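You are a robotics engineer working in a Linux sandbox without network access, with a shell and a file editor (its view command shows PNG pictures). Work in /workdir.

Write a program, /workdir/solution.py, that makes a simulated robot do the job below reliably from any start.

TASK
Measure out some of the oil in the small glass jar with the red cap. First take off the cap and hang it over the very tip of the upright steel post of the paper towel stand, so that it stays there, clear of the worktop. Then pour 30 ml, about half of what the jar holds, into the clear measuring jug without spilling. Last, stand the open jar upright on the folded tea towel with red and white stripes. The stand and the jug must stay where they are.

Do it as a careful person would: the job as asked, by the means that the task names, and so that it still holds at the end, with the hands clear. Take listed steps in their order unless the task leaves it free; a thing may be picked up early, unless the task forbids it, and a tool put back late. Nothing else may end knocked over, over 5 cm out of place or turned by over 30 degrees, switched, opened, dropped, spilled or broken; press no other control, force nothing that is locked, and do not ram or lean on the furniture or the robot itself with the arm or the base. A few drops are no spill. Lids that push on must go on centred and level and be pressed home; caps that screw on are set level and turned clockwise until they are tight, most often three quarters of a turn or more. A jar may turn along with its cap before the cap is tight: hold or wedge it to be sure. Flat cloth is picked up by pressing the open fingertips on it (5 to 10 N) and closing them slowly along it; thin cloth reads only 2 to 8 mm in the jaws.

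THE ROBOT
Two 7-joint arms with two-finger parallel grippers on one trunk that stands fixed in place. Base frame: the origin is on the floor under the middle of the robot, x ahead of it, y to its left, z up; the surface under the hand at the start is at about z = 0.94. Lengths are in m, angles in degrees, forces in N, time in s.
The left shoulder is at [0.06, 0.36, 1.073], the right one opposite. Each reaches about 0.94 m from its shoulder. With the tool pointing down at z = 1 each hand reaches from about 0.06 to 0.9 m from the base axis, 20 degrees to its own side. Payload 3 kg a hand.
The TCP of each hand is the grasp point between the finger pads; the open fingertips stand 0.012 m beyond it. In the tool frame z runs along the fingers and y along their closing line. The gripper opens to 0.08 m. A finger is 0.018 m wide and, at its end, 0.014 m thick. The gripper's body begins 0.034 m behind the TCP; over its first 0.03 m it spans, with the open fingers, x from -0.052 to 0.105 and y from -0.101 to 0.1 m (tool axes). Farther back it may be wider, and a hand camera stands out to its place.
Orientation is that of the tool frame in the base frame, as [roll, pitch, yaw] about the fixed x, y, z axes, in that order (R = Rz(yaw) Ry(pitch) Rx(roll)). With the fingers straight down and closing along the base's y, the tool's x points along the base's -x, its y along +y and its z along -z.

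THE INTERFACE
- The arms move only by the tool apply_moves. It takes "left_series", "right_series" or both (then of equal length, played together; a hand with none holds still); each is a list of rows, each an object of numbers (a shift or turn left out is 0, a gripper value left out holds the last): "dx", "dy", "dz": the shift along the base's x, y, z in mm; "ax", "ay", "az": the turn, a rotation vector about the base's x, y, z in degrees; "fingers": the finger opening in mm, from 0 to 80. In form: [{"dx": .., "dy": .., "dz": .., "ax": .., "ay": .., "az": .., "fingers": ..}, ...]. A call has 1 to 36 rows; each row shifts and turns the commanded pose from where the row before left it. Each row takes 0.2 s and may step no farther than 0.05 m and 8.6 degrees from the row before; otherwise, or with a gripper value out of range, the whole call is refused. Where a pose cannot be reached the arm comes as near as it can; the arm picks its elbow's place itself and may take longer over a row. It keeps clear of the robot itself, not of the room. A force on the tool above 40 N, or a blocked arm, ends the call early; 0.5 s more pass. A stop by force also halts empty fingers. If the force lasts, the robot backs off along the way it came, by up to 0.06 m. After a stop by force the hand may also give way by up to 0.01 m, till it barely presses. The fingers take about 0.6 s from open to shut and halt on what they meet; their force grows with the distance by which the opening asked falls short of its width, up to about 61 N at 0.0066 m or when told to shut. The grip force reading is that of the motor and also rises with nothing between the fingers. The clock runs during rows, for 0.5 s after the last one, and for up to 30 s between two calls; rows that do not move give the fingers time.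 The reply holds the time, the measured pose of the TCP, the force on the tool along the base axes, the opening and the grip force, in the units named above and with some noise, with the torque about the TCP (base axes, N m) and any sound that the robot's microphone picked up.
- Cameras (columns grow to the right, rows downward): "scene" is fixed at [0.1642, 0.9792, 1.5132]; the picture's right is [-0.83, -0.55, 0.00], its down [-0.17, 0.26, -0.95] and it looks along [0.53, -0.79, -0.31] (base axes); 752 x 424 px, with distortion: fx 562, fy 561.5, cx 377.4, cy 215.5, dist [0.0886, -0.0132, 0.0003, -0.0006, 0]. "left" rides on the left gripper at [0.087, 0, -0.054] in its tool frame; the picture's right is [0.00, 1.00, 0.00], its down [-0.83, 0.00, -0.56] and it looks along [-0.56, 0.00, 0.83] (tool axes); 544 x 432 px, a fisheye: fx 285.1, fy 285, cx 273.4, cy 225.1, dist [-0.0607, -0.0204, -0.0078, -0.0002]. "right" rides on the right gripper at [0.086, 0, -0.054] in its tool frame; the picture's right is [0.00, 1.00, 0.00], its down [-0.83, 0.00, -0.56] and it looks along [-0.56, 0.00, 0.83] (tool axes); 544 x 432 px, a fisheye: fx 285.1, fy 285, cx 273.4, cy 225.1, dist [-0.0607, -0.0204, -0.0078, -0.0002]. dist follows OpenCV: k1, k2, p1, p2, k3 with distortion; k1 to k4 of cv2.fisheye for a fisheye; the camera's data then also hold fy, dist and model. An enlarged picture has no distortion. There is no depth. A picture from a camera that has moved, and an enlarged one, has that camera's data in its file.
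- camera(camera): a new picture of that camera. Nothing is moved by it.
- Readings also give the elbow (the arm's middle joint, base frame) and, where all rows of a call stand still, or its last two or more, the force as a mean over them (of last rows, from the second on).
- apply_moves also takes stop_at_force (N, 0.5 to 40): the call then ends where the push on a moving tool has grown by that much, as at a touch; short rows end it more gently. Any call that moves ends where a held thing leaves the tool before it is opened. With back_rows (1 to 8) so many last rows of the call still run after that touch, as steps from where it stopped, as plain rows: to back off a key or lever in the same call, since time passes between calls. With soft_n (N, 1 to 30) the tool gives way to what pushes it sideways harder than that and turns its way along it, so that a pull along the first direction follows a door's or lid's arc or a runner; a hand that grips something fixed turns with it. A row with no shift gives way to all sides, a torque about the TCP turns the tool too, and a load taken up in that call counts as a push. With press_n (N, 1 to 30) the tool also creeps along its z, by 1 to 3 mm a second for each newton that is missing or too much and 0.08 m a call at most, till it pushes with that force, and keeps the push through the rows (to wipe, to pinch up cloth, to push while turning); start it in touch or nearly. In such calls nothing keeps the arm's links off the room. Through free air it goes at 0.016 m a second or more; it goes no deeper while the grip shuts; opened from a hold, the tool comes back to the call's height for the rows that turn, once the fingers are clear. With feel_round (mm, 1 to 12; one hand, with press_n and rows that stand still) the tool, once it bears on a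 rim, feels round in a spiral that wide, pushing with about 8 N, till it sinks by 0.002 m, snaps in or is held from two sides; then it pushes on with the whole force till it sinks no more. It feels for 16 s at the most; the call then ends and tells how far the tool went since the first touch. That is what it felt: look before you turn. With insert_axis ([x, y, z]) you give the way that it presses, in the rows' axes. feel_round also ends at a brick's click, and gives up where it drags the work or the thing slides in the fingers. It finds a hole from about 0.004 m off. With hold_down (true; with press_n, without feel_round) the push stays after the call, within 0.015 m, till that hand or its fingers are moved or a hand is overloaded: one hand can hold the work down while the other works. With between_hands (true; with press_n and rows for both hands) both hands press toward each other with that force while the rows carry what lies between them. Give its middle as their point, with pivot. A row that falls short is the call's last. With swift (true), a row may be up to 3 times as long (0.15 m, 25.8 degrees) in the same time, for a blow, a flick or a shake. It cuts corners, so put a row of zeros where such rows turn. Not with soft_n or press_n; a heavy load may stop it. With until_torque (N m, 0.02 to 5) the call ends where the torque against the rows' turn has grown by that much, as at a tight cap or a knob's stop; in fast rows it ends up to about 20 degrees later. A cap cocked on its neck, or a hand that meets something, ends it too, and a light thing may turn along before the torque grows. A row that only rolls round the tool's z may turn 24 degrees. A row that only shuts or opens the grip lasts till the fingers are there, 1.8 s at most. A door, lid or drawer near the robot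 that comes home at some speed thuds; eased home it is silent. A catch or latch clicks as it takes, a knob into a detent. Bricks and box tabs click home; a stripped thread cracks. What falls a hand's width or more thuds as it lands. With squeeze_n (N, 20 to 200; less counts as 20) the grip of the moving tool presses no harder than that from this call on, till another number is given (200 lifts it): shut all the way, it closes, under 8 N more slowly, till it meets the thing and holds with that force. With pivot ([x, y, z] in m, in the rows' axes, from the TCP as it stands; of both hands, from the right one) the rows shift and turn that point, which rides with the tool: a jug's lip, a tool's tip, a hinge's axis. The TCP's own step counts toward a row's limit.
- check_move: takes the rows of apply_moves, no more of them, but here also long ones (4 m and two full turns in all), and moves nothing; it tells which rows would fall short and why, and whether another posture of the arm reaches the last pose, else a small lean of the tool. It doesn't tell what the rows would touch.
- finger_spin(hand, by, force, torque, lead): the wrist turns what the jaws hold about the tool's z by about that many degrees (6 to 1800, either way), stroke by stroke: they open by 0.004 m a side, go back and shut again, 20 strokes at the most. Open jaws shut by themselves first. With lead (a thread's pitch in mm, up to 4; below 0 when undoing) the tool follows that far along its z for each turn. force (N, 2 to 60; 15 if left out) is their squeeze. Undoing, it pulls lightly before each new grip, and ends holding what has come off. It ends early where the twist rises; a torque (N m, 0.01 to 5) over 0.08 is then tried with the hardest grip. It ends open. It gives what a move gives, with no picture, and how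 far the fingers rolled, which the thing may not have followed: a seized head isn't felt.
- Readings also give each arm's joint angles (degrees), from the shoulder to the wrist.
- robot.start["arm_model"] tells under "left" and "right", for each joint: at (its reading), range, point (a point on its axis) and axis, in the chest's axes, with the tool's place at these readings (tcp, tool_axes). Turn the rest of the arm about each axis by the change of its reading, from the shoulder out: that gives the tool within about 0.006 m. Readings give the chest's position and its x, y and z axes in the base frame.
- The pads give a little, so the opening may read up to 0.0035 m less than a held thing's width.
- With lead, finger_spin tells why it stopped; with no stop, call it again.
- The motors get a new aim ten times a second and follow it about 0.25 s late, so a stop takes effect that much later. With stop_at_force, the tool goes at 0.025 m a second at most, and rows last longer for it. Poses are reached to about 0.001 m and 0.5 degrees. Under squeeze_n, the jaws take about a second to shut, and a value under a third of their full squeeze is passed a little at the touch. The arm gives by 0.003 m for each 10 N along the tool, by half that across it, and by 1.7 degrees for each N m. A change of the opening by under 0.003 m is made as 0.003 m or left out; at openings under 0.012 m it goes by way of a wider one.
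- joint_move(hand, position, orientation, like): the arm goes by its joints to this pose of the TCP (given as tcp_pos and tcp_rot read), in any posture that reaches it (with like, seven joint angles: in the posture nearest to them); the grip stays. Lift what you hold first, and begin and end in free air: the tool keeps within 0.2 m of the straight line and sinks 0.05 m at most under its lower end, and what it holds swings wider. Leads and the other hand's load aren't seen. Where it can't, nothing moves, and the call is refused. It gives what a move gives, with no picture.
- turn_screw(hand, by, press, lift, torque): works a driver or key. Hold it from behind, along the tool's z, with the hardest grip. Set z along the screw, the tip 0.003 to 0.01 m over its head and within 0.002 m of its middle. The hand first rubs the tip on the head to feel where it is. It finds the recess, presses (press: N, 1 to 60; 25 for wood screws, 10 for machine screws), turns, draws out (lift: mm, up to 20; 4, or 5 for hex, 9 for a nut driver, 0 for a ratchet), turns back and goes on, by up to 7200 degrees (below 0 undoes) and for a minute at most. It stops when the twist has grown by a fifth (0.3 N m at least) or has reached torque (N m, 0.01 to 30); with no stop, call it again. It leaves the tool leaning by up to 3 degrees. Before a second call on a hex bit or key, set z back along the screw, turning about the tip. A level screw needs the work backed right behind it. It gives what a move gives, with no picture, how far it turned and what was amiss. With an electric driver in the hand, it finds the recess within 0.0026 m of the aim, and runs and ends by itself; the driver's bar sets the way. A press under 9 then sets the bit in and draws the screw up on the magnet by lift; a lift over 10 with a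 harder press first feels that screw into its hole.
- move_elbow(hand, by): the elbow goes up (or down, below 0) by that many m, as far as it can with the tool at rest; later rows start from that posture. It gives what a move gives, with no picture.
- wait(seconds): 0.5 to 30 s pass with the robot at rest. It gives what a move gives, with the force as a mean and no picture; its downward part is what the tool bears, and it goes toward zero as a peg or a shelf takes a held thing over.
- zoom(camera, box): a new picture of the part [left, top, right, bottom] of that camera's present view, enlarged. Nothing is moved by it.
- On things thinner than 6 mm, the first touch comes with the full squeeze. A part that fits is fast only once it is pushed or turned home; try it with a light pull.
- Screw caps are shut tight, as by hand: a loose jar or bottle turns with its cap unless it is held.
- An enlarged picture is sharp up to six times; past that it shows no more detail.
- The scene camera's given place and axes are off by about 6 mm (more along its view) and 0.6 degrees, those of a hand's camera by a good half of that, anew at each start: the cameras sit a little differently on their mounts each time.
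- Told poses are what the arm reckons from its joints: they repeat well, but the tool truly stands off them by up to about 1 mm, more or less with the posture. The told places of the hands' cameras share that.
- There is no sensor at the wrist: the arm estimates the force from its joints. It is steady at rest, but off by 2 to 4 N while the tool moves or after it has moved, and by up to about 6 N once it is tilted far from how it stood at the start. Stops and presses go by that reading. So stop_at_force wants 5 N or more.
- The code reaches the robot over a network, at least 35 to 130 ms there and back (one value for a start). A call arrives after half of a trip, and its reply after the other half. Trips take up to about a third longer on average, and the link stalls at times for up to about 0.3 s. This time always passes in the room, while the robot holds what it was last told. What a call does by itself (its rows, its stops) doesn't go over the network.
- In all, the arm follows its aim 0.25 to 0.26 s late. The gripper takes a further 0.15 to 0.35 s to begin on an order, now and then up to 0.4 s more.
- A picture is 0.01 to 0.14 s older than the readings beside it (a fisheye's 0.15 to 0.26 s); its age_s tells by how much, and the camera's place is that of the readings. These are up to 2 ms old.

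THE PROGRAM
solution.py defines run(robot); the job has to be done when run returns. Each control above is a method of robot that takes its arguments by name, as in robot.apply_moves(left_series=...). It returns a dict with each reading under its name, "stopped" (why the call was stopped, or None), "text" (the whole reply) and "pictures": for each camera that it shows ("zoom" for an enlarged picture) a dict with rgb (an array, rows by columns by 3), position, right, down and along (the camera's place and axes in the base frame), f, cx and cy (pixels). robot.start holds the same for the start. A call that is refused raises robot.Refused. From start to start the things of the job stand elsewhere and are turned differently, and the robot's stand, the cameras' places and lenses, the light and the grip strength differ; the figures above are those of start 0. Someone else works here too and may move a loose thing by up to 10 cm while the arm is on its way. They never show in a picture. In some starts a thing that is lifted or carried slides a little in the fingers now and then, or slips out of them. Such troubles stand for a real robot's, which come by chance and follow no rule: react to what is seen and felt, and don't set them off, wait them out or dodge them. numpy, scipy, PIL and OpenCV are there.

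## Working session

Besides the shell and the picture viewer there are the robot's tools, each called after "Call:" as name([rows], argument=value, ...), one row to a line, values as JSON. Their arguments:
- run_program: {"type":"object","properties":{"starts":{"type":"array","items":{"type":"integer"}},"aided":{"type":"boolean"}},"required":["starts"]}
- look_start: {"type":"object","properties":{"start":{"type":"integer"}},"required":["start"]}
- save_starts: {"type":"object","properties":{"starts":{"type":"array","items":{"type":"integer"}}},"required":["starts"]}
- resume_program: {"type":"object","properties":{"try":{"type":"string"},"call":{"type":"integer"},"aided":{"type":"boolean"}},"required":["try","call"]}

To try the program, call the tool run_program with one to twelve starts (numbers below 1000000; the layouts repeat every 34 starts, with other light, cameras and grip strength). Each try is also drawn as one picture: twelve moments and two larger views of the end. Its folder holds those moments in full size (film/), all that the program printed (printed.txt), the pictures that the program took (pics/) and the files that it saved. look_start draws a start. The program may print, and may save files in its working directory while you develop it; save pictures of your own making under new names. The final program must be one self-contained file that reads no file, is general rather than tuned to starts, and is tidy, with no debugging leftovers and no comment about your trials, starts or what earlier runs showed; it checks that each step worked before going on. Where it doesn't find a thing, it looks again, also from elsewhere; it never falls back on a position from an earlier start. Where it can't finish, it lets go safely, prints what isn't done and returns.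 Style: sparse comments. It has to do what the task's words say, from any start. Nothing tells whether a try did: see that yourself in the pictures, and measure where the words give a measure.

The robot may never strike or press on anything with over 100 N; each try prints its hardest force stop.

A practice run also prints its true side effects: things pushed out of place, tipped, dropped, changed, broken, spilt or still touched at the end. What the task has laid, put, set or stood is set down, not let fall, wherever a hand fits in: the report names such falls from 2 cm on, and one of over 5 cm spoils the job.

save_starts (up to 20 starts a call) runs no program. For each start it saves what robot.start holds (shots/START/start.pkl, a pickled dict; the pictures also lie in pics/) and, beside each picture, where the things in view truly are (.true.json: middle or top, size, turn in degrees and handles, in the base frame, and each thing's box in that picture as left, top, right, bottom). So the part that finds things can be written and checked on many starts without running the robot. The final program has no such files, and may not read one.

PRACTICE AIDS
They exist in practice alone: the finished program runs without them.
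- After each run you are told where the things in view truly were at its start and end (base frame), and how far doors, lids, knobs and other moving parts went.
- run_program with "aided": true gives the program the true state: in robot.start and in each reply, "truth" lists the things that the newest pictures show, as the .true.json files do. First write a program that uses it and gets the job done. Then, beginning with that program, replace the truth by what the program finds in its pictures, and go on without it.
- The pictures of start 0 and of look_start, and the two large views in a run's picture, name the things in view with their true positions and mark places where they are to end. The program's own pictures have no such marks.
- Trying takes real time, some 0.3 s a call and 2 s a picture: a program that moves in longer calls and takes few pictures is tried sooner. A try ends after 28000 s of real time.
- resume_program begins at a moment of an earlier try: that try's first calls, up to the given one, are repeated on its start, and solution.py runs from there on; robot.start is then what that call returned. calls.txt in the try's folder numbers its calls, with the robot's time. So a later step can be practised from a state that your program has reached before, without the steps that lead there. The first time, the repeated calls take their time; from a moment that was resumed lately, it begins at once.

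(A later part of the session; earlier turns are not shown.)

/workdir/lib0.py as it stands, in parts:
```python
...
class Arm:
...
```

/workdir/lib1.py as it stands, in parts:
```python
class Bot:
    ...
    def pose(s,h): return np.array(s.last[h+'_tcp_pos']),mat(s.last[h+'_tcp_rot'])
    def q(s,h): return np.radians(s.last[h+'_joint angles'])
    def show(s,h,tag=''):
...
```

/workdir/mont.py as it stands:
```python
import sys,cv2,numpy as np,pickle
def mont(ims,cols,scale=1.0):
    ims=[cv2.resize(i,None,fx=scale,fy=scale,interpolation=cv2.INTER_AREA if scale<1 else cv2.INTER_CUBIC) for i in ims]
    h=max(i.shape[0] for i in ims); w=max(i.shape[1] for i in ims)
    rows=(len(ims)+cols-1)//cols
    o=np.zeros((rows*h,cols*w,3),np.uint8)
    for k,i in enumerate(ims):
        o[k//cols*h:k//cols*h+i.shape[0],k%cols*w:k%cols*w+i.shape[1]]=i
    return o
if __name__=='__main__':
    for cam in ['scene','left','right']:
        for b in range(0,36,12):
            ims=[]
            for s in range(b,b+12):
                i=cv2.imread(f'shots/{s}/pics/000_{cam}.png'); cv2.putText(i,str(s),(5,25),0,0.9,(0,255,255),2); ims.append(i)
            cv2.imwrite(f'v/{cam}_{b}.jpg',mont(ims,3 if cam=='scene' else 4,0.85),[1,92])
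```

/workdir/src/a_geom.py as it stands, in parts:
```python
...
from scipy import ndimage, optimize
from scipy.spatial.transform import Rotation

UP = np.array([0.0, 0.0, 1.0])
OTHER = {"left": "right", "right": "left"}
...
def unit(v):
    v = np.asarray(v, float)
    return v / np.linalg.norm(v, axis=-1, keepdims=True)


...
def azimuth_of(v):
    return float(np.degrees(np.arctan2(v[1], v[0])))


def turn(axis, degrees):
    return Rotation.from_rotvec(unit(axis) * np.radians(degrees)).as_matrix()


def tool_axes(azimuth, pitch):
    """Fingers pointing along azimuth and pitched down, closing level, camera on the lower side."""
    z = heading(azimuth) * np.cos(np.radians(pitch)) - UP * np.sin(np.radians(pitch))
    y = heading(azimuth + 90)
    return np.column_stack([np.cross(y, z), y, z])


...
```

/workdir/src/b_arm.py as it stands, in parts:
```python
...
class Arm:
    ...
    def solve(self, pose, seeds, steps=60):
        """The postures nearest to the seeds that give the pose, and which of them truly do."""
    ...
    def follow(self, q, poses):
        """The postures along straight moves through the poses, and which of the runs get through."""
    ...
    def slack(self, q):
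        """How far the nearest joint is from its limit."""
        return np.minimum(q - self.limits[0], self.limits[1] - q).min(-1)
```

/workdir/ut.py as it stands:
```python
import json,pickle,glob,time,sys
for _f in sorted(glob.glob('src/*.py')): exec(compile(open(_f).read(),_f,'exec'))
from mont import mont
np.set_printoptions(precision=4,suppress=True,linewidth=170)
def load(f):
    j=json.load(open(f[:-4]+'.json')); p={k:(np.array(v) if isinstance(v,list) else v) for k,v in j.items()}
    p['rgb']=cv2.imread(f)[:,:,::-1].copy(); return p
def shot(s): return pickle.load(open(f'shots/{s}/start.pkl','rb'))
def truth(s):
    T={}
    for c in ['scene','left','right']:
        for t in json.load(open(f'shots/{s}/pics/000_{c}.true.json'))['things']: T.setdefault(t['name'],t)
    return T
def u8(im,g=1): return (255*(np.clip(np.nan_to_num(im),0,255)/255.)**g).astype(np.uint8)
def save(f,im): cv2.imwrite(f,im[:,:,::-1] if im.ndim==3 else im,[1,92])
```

View /workdir/v/a.jpg

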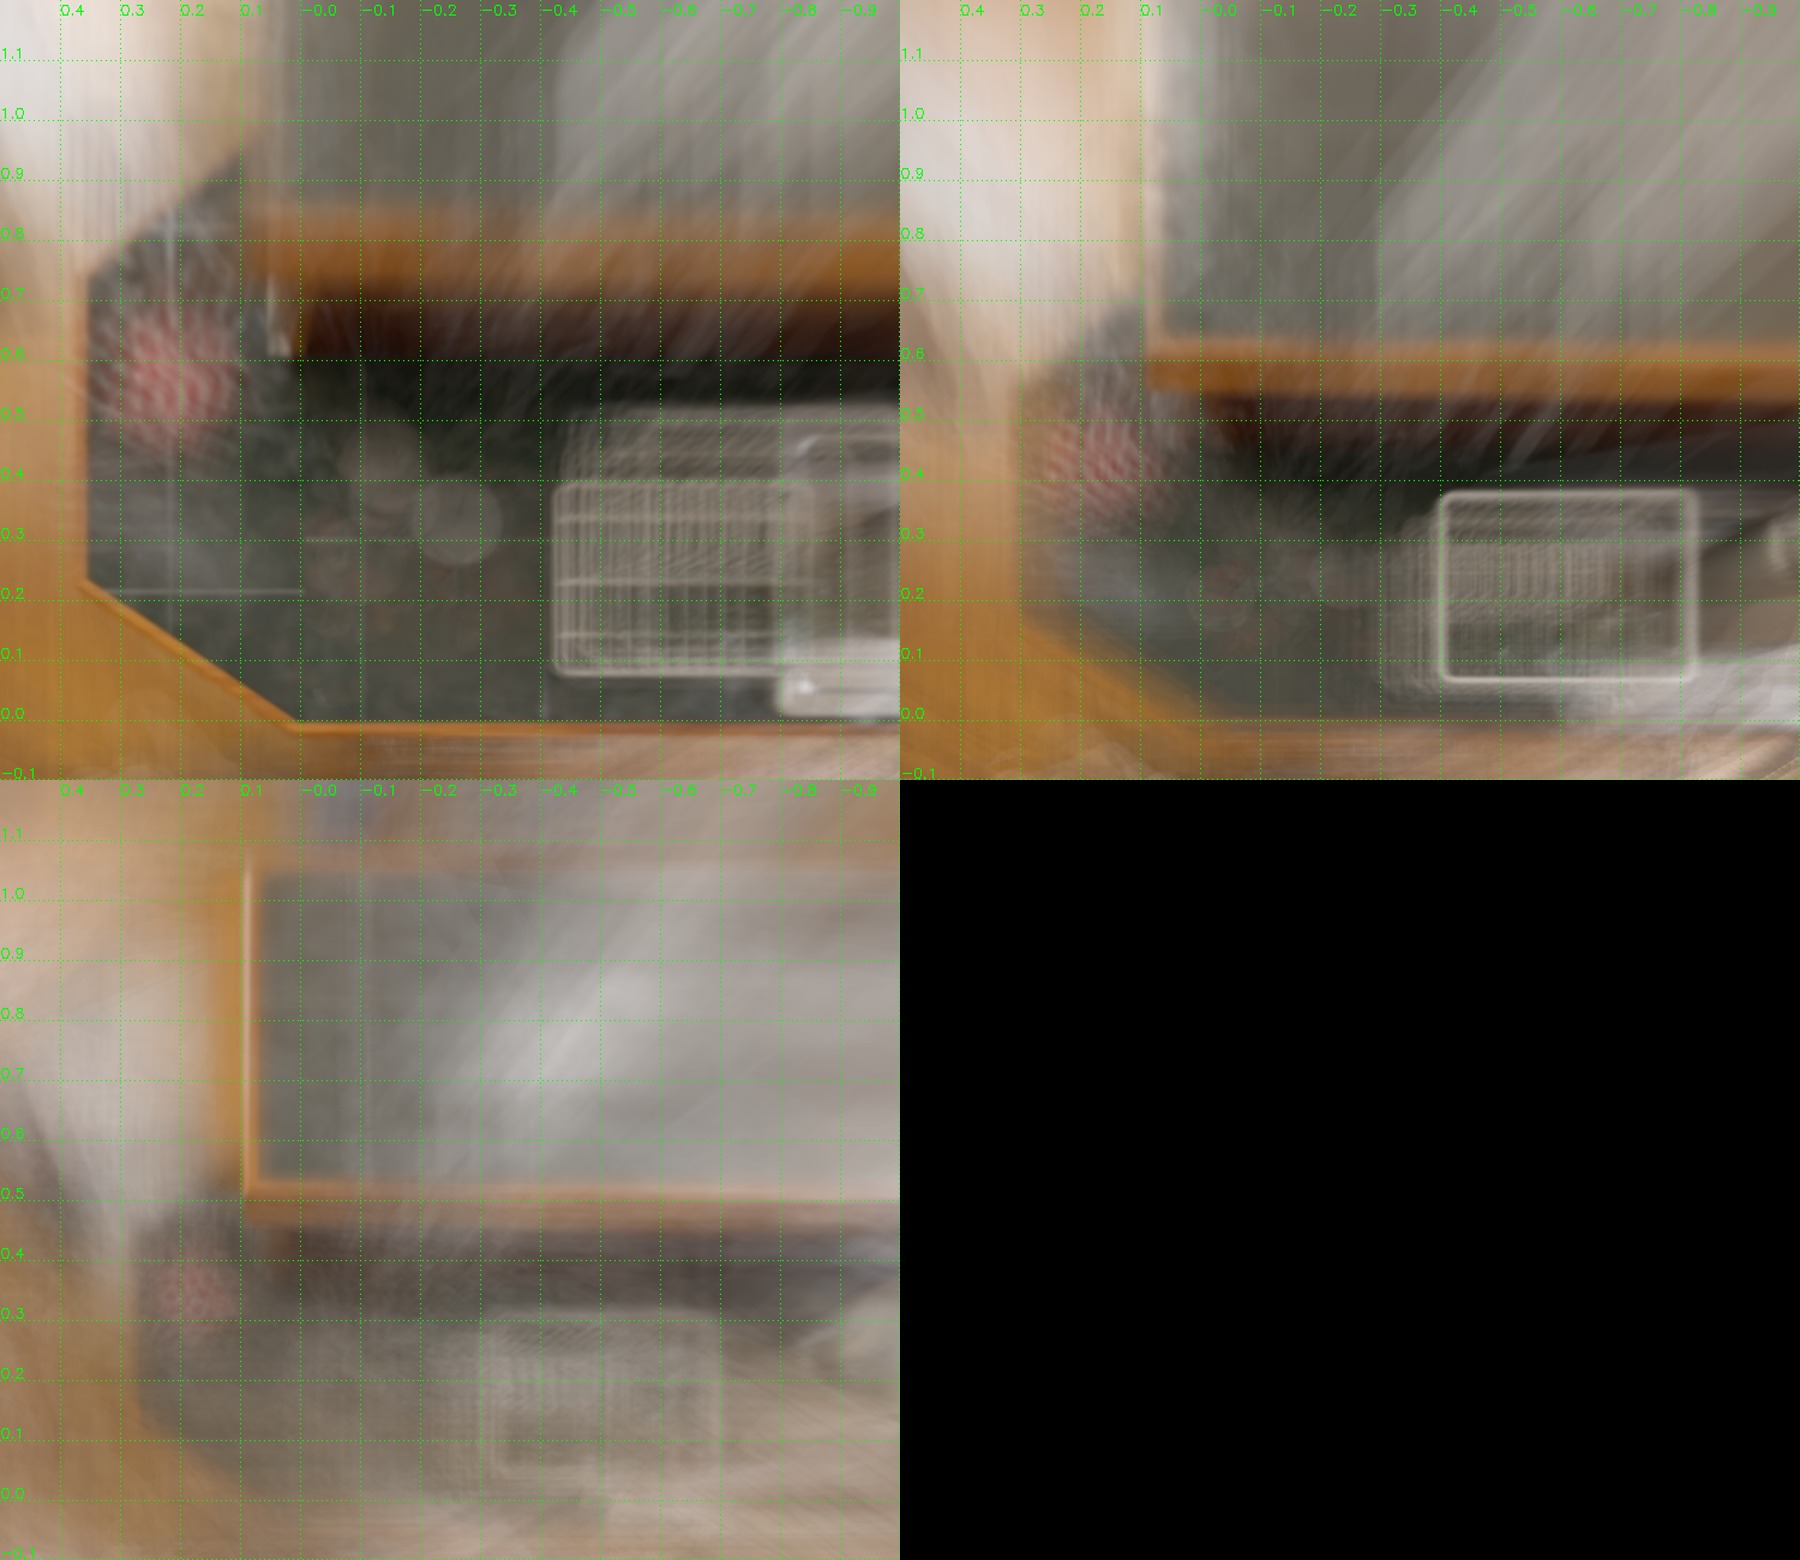

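```bash
cd /workdir; cat > src/d_plan.py <<'E'

# ---------------------------------------------------------------- planning

WORKTOP = 0.94
# The island's furniture, from the worktop's front corner: x range, y range, top.
FURNITURE = np.array([[0.495, 1.10, -3.0, 0.105, 1.14],     # raised bar
                      [0.055, 0.39, -0.84, -0.39, 1.08],    # dish rack
                      [0.000, 0.50, -3.0, -0.84, 1.35]])    # pots and tap
MAST = (-0.05, 0.0, 0.045, 1.7)
LEAST_ROOM = 0.008
GOOD_ROOM = 0.04


class Planner:
    """Chooses postures and paths that keep clear of the room and of the other arm."""

    def __init__(self, start):
        self.arms = {hand: Arm(start, hand) for hand in OTHER}
        self.q = {hand: np.radians(start[hand + "_joint angles"]) for hand in OTHER}
        self.load = {hand: np.zeros((0, 4)) for hand in OTHER}
        self.island = None
        self.columns = {"mast": MAST}
        self.random = np.random.default_rng(1)

    def balls(self, hand, q):
        arm, load = self.arms[hand], self.load[hand]
        tcp, axes = arm.pose(q)
        held = tcp[:, None] + np.einsum("nij,sj->nsi", axes, load[:, :3])
        return np.hstack([arm.balls(q), held]), np.r_[arm.radii, load[:, 3]]

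    def room(self, hand, q, meeting=()):
        """The least clearance of each posture. What is named in meeting may touch fingers and load."""
        arm = self.arms[hand]
        at, radii = self.balls(hand, q)
        body = slice(0, len(arm.radii) - 4)
        z = at[..., 2]

        def least(name, distance):
            return (distance - radii)[:, body if name in meeting else slice(None)].min(1)

        def outside(*excess):
            excess = np.stack(excess)
            return np.linalg.norm(np.maximum(excess, 0), axis=0) + np.minimum(excess.max(0), 0)

        found = [least("worktop", z - WORKTOP)]
        if self.island is not None:
            x, y = np.moveaxis((at - self.island[0]) @ self.island[1], -1, 0)[:2]
            found += [least("furniture", outside(np.maximum(x0 - x, x - x1), np.maximum(y0 - y, y - y1), z - top))
                      for x0, x1, y0, y1, top in FURNITURE]
        for name, (x, y, radius, top) in self.columns.items():
            found.append(least(name, outside(np.hypot(at[..., 0] - x, at[..., 1] - y) - radius, z - top)))
        others, other_radii = self.balls(OTHER[hand], self.q[OTHER[hand]])
        if "hand" in meeting:
            others, other_radii = others[:, body], other_radii[body]
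        apart = distance.cdist(at.reshape(-1, 3), others[0]) - other_radii
        found.append(least("hand", apart.min(1).reshape(z.shape)))
        trunk = arm.shoulder + np.outer([0.17, 0.08, 0, -0.1, -0.2], UP) * [0, 0, 1]
        far = np.r_[arm.ball_link, np.full(len(self.load[hand]), 7)] >= 6
        own = np.concatenate([at[:, :3], np.broadcast_to(trunk[2:], (len(at), 3, 3))], axis=1)
        apart = np.linalg.norm(at[:, far, None] - own[:, None], axis=-1) - radii[far, None] - 0.075
        return np.min(found + [apart.min((1, 2))], axis=0)

    def seeds(self, hand, count):
        arm = self.arms[hand]
        spread = self.random.uniform(-1, 1, (count, 7)) * np.radians([70, 45, 70, 45, 120, 50, 150])
        return np.vstack([self.q[hand], spread + np.radians([20, 0, 0, 90, 0, 60, -45])]).clip(*arm.limits)

    def choose(self, hand, options, meeting=(), seeds=24):
        """Of (penalty, poses) options, the best one and the posture to begin its straight moves in."""
        arm, best = self.arms[hand], None
        for index in sorted(range(len(options)), key=lambda i: options[i][0]):
            penalty, poses = options[index]
            if best is not None and penalty >= best[0]:
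                break
            if max(np.linalg.norm(p - arm.shoulder) for p, _ in poses) > 0.945:
                continue
            q, good = arm.solve(poses[-1], self.seeds(hand, seeds), steps=40)
            q = q[good & (q[:, 3] > np.radians(36))]
            if len(q):
                q = q[self.room(hand, q, meeting) > LEAST_ROOM]
            if not len(q):
                continue
            path, good = arm.follow(q, poses[-2::-1])
            room = self.room(hand, path.reshape(-1, 7), meeting).reshape(path.shape[:2]).min(1)
            good &= (room > LEAST_ROOM) & (path[..., 3].min(1) > np.radians(36))
            cost = (penalty + 3 * np.maximum(0, 1 - room / GOOD_ROOM) ** 2
                    + 2 * np.maximum(0, 1 - arm.slack(path).min(1) / 0.3) ** 2
                    + 0.15 * np.linalg.norm(path[:, -1] - self.q[hand], axis=1))
            for i in np.flatnonzero(good):
                if best is None or cost[i] < best[0]:
                    best = (cost[i], index, path[i, -1], room[i])
        return best

    def passable(self, hand, a, b, need, upright):
        q = np.linspace(a, b, int(np.abs(b - a).max() / 0.04) + 2)
        if upright is not None and ((self.arms[hand].pose(q)[1] @ upright[0])[:, 2] < upright[1]).any():
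            return False
        share = np.linspace(0, 1, len(q)) * np.abs(b - a).max()
        return bool((self.room(hand, q) >= need(q)).all())

    def route(self, hand, goal, upright=None):
        """Postures that lead to the goal by straight moves of the joints."""
        arm, start = self.arms[hand], self.q[hand]
        ends = np.array([start, goal])
        at_ends = self.room(hand, ends) - 0.004
        for margin in (0.03, 0.015):
            def need(q):
                away = np.abs(q[:, None] - ends).max(-1)
                return np.minimum(margin, (at_ends + 0.04 * away).min(1))

            def free(a, b):
                return self.passable(hand, a, b, need, upright)

            if free(start, goal):
                return [goal]
            vias = self.vias(hand, start, goal, upright)
            vias = vias[self.room(hand, vias) > margin]
            vias = vias[np.argsort(np.linalg.norm(vias[:, None] - ends, axis=-1).sum(1))][:80]
            firsts, lasts = [], []
            for via in vias:
                for side, end in ((firsts, start), (lasts, goal)):
                    if free(end, via):
                        side.append(via)
                if firsts and lasts and firsts[-1] is lasts[-1]:
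                    return [via, goal]
            for first in firsts[:12]:
                for last in lasts[:12]:
                    if free(first, last):
                        return [first, last, goal]
        return None

    def vias(self, hand, start, goal, upright):
        """Postures between two others, with the hand drawn up and back."""
        arm = self.arms[hand]
        found = []
        for share in np.repeat([0, 0.25, 0.5, 0.75, 1], 8):
            q = start + share * (goal - start)
            tcp, axes = (x[0] for x in arm.pose(q))
            if upright is not None:
                axes = Rotation.align_vectors([UP], [axes @ upright[0]])[0].as_matrix() @ axes
            tcp = tcp + self.random.uniform(0, 0.2) * UP + self.random.uniform(0, 0.25) * (arm.shoulder - tcp)
            pose = tcp + self.random.normal(0, 0.03, 3), turn(UP, self.random.normal(0, 15)) @ axes
            q, good = arm.solve(pose, q + self.random.normal(0, 0.2, (4, 7)), steps=20)
            found.append(q[good])
        return np.vstack(found)

E
sed -i 's/^from scipy.spatial.transform import Rotation/from scipy.spatial import distance\nfrom scipy.spatial.transform import Rotation/' src/a_geom.py
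cat > t4.py <<'E'
exec(open('ut.py').read())
F=pickle.load(open('isl.pkl','rb'))
def setup(s):
    d=shot(s); T=truth(s); pl=Planner(d); x=F[s]
    pl.island=(np.array([x[0],x[1],0]),turn(UP,np.degrees(x[2])))
    jug=np.array(T['measuring jug']['centre']); h=np.array(T['measuring jug']['handles'][0]); jug=jug-unit((h-jug)*[1,1,0])*0.0
    st=T['paper towel stand']['centre']
    pl.columns['jug']=(jug[0],jug[1],.108,1.085); pl.columns['post']=(st[0],st[1],.022,1.262)
    return pl,T,jug
if __name__=='__main__':
  for s in range(34):
    pl,T,jug=setup(s); t0=time.time()
    pl.q['right']=np.radians([0,-45,0,140,0,90,0])
    tw=np.array(T['folded tea towel']['centre']); tw[2]=.957
    res=[]
    for pitch in (45,55,65):
        opts=[];meta=[]
        back=unit((pl.arms['left'].shoulder-tw)*[1,1,0]); az0=azimuth_of(-back)
        for dx in (0,.015,.03,.045):
          for dy in (0,.025,-.025):
            for da in (0,20,-20,40,-40):
                p=tw+dx*back+dy*np.cross(back,UP)+.098*UP; R=tool_axes(az0+da,pitch)
                opts.append((np.hypot(dx,dy)*30+abs(da)*.003,[(p+.1*UP+.06*back,R),(p+.06*UP,R),(p,R)])); meta.append((dx,dy,da))
        b=pl.choose('left',opts,('worktop',))
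        res.append(None if b is None else (round(b[0],2),meta[b[1]],round(b[3],3)))
    print(s,res,round(time.time()-t0,1),flush=True)
E
python3 t4.py 2>&1 | sed 's/np.float64//g'
```

```text
0 [((0.33), (0, 0, 0), (0.045)), ((0.24), (0, 0, 0), (0.051)), ((0.21), (0, 0, 0), (0.066))] 0.5
1 [((0.52), (0, 0, -40), (0.04)), ((0.48), (0, 0, -40), (0.046)), ((0.44), (0, 0, -40), (0.039))] 0.5
2 [((0.45), (0, 0, -40), (0.059)), ((0.4), (0, 0, -40), (0.054)), ((0.37), (0, 0, -40), (0.047))] 0.4
3 [((0.6), (0, 0, -40), (0.033)), ((0.55), (0, 0, -20), (0.029)), ((0.76), (0.015, 0, -20), (0.039))] 0.8
4 [((0.78), (0, 0, -40), (0.027)), ((1.22), (0.015, 0, -40), (0.027)), ((1.95), (0.045, 0.025, -40), (0.052))] 2.4
5 [((0.58), (0, 0, -40), (0.05)), ((0.48), (0, 0, -40), (0.057)), ((0.44), (0, 0, -40), (0.049))] 0.5
6 [((0.62), (0, 0, -40), (0.033)), ((0.75), (0, 0, -40), (0.028)), ((0.99), (0, 0, -40), (0.023))] 1.2
7 [((0.26), (0, 0, 0), (0.072)), ((0.68), (0.015, 0, 0), (0.073)), ((1.55), (0.045, 0, 0), (0.074))] 1.4
8 [((2.06), (0, 0, -40), (0.012)), ((0.78), (0, 0, -40), (0.026)), ((0.48), (0, 0, -40), (0.033))] 1.6
9 [((1.35), (0.03, 0, -40), (0.039)), ((1.49), (0.03, 0.025, -20), (0.044)), None] 3.2
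10 [((0.71), (0, 0, -40), (0.031)), ((0.36), (0, 0, -20), (0.038)), ((0.27), (0, 0, -20), (0.04))] 0.5
11 [((0.86), (0, 0, -20), (0.027)), ((0.34), (0, 0, -20), (0.039)), ((0.28), (0, 0, -20), (0.047))] 0.7
12 [((0.34), (0, 0, 0), (0.062)), ((0.3), (0, 0, 0), (0.081)), ((0.27), (0, 0, 0), (0.081))] 0.5
13 [((1.68), (0.03, 0.025, -40), (0.051)), ((2.32), (0.03, 0.025, -20), (0.02)), None] 3.5
14 [((0.32), (0, 0, 0), (0.067)), ((0.73), (0.015, 0, 0), (0.068)), ((1.61), (0.045, 0, 0), (0.07))] 1.8
15 [((0.44), (0, 0, -40), (0.038)), ((0.51), (0, 0, -40), (0.032)), ((0.74), (0, 0, -40), (0.026))] 0.5
16 [((0.25), (0, 0, 0), (0.066)), ((1.12), (0.03, 0, 0), (0.069)), None] 2.2
17 [((0.46), (0, 0, 0), (0.034)), ((0.27), (0, 0, 0), (0.04)), ((0.23), (0, 0, 0), (0.049))] 0.5
18 [None, None, None] 3.2
19 [((0.44), (0, 0, -40), (0.059)), ((0.4), (0, 0, -40), (0.053)), ((0.37), (0, 0, -40), (0.047))] 0.5
20 [((0.49), (0, 0, -20), (0.035)), ((0.48), (0, 0, -40), (0.058)), ((0.45), (0, 0, -40), (0.05))] 0.5
21 [((0.42), (0, 0, -20), (0.042)), ((0.34), (0, 0, -20), (0.051)), ((0.92), (0.015, 0, 0), (0.029))] 0.8
22 [((0.31), (0, 0, 0), (0.05)), ((0.24), (0, 0, 0), (0.05)), ((0.21), (0, 0, 0), (0.049))] 0.5
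23 [((0.69), (0, 0, 0), (0.026)), ((0.3), (0, 0, 0), (0.039)), ((0.26), (0, 0, 0), (0.05))] 0.6
24 [((0.33), (0, 0, 0), (0.039)), ((0.74), (0.015, 0, 0), (0.054)), ((1.61), (0.045, 0, 0), (0.055))] 1.7
25 [((0.51), (0, 0, 40), (0.032)), ((0.35), (0, 0, 20), (0.036)), ((0.29), (0, 0, 20), (0.041))] 0.5
26 [((0.51), (0, 0, -20), (0.035)), ((0.36), (0, 0, 20), (0.041)), ((0.28), (0, 0, 0), (0.039))] 0.6
27 [((0.33), (0, 0, 0), (0.036)), ((0.31), (0, 0, 0), (0.035)), ((0.72), (0.015, 0, 0), (0.036))] 0.6
28 [((0.4), (0, 0, -20), (0.041)), ((0.32), (0, 0, -20), (0.038)), ((0.34), (0, 0, -20), (0.035))] 0.4
29 [((1.57), (0.015, 0.025, 40), (0.027)), ((0.98), (0.015, 0, 0), (0.028)), ((2.77), (0.045, 0.025, 0), (0.017))] 3.1
30 [((0.97), (0.015, 0, -40), (0.038)), ((1.4), (0.03, 0, -40), (0.036)), ((2.03), (0.045, 0.025, -20), (0.031))] 2.9
31 [((1.68), (0.03, 0.025, -40), (0.036)), ((1.28), (0.03, 0, -20), (0.035)), None] 3.3
32 [((0.34), (0, 0, 0), (0.071)), ((0.31), (0, 0, 0), (0.068)), ((0.27), (0, 0, 0), (0.06))] 0.5
33 [((1.2), (0.015, 0.025, 0), (0.046)), ((1.73), (0.045, 0, -20), (0.04)), None] 3.1
```

```bash
cd /workdir; ls -la . src runs v | head -120; wc -l src/*.py *.py
```

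```text
.:
total 108
drwxr-xr-x  8 agent agent 4096 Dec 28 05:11 .
drwxr-xr-x 22 root  root  4096 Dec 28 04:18 ..
-rw-r--r--  1 agent agent 1189 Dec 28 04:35 e1.py
-rw-r--r--  1 agent agent 1424 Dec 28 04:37 e2.py
-rw-r--r--  1 agent agent  957 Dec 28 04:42 e3.py
-rw-r--r--  1 agent agent 1283 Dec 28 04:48 e4.py
-rw-r--r--  1 agent agent 1156 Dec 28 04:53 e5.py
-rw-r--r--  1 agent agent 2362 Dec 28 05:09 isl.pkl
-rw-r--r--  1 agent agent  153 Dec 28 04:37 kin.py
-rw-r--r--  1 agent agent  557 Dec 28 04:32 lay.py
-rw-r--r--  1 agent agent 1703 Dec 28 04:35 lib0.py
-rw-r--r--  1 agent agent 2691 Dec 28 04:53 lib1.py
-rw-r--r--  1 agent agent  309 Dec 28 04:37 mm.py
-rw-r--r--  1 agent agent  817 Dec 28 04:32 mont.py
drwxr-xr-x  2 agent agent 4096 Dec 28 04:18 pics
drwxr-xr-x  7 agent agent 4096 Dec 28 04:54 runs
drwxr-xr-x 42 agent agent 4096 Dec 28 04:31 shots
-rw-r--r--  1 agent agent 5550 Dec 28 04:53 solution.py
drwxr-xr-x  2 agent agent 4096 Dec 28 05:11 src
drwxr-xr-x  3 agent agent 4096 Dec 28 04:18 start0
-rw-r--r--  1 agent agent  745 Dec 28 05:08 t1.py
-rw-r--r--  1 agent agent 1906 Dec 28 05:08 t2.py
-rw-r--r--  1 agent agent  957 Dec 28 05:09 t3.py
-rw-r--r--  1 agent agent 1326 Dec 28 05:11 t4.py
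-rw-r--r--  1 agent agent  785 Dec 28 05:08 ut.py
drwxr-xr-x  2 agent agent 4096 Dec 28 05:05 v

runs:
total 28
drwxr-xr-x 7 agent agent 4096 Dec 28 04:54 .
drwxr-xr-x 8 agent agent 4096 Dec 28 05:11 ..
drwxr-xr-x 4 agent agent 4096 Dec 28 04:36 003_start0
drwxr-xr-x 4 agent agent 4096 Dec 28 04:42 004_start24
drwxr-xr-x 4 agent agent 4096 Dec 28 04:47 005_start24
drwxr-xr-x 4 agent agent 4096 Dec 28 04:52 006_start24
drwxr-xr-x 4 agent agent 4096 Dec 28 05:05 007_start24

src:
total 32
drwxr-xr-x 2 agent agent 4096 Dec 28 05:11 .
drwxr-xr-x 8 agent agent 4096 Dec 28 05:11 ..
-rw-r--r-- 1 agent agent 1593 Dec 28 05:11 a_geom.py
-rw-r--r-- 1 agent agent 4996 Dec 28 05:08 b_arm.py
-rw-r--r-- 1 agent agent 1664 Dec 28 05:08 c_cam.py
-rw-r--r-- 1 agent agent 7240 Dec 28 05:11 d_plan.py

v:
total 8164
drwxr-xr-x 2 agent agent    4096 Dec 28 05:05 .
drwxr-xr-x 8 agent agent    4096 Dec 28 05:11 ..
-rw-r--r-- 1 agent agent  414832 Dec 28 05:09 a.jpg
-rw-r--r-- 1 agent agent 2032467 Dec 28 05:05 a.png
-rw-r--r-- 1 agent agent  450803 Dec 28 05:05 b.jpg
-rw-r--r-- 1 agent agent  501851 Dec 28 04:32 left_0.jpg
-rw-r--r-- 1 agent agent  511135 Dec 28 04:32 left_12.jpg
-rw-r--r-- 1 agent agent  483054 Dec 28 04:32 left_24.jpg
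-rw-r--r-- 1 agent agent  523473 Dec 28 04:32 right_0.jpg
-rw-r--r-- 1 agent agent  510066 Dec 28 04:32 right_12.jpg
-rw-r--r-- 1 agent agent  503557 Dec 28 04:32 right_24.jpg
-rw-r--r-- 1 agent agent  791678 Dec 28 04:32 scene_0.jpg
-rw-r--r-- 1 agent agent  770582 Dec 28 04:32 scene_12.jpg
-rw-r--r-- 1 agent agent  834180 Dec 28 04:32 scene_24.jpg
   54 src/a_geom.py
   97 src/b_arm.py
   37 src/c_cam.py
  146 src/d_plan.py
   21 e1.py
   37 e2.py
   24 e3.py
   37 e4.py
   26 e5.py
    3 kin.py
   10 lay.py
   36 lib0.py
   54 lib1.py
    7 mm.py
   16 mont.py
  116 solution.py
   15 t1.py
   33 t2.py
   18 t3.py
   26 t4.py
   15 ut.py
  828 total
```

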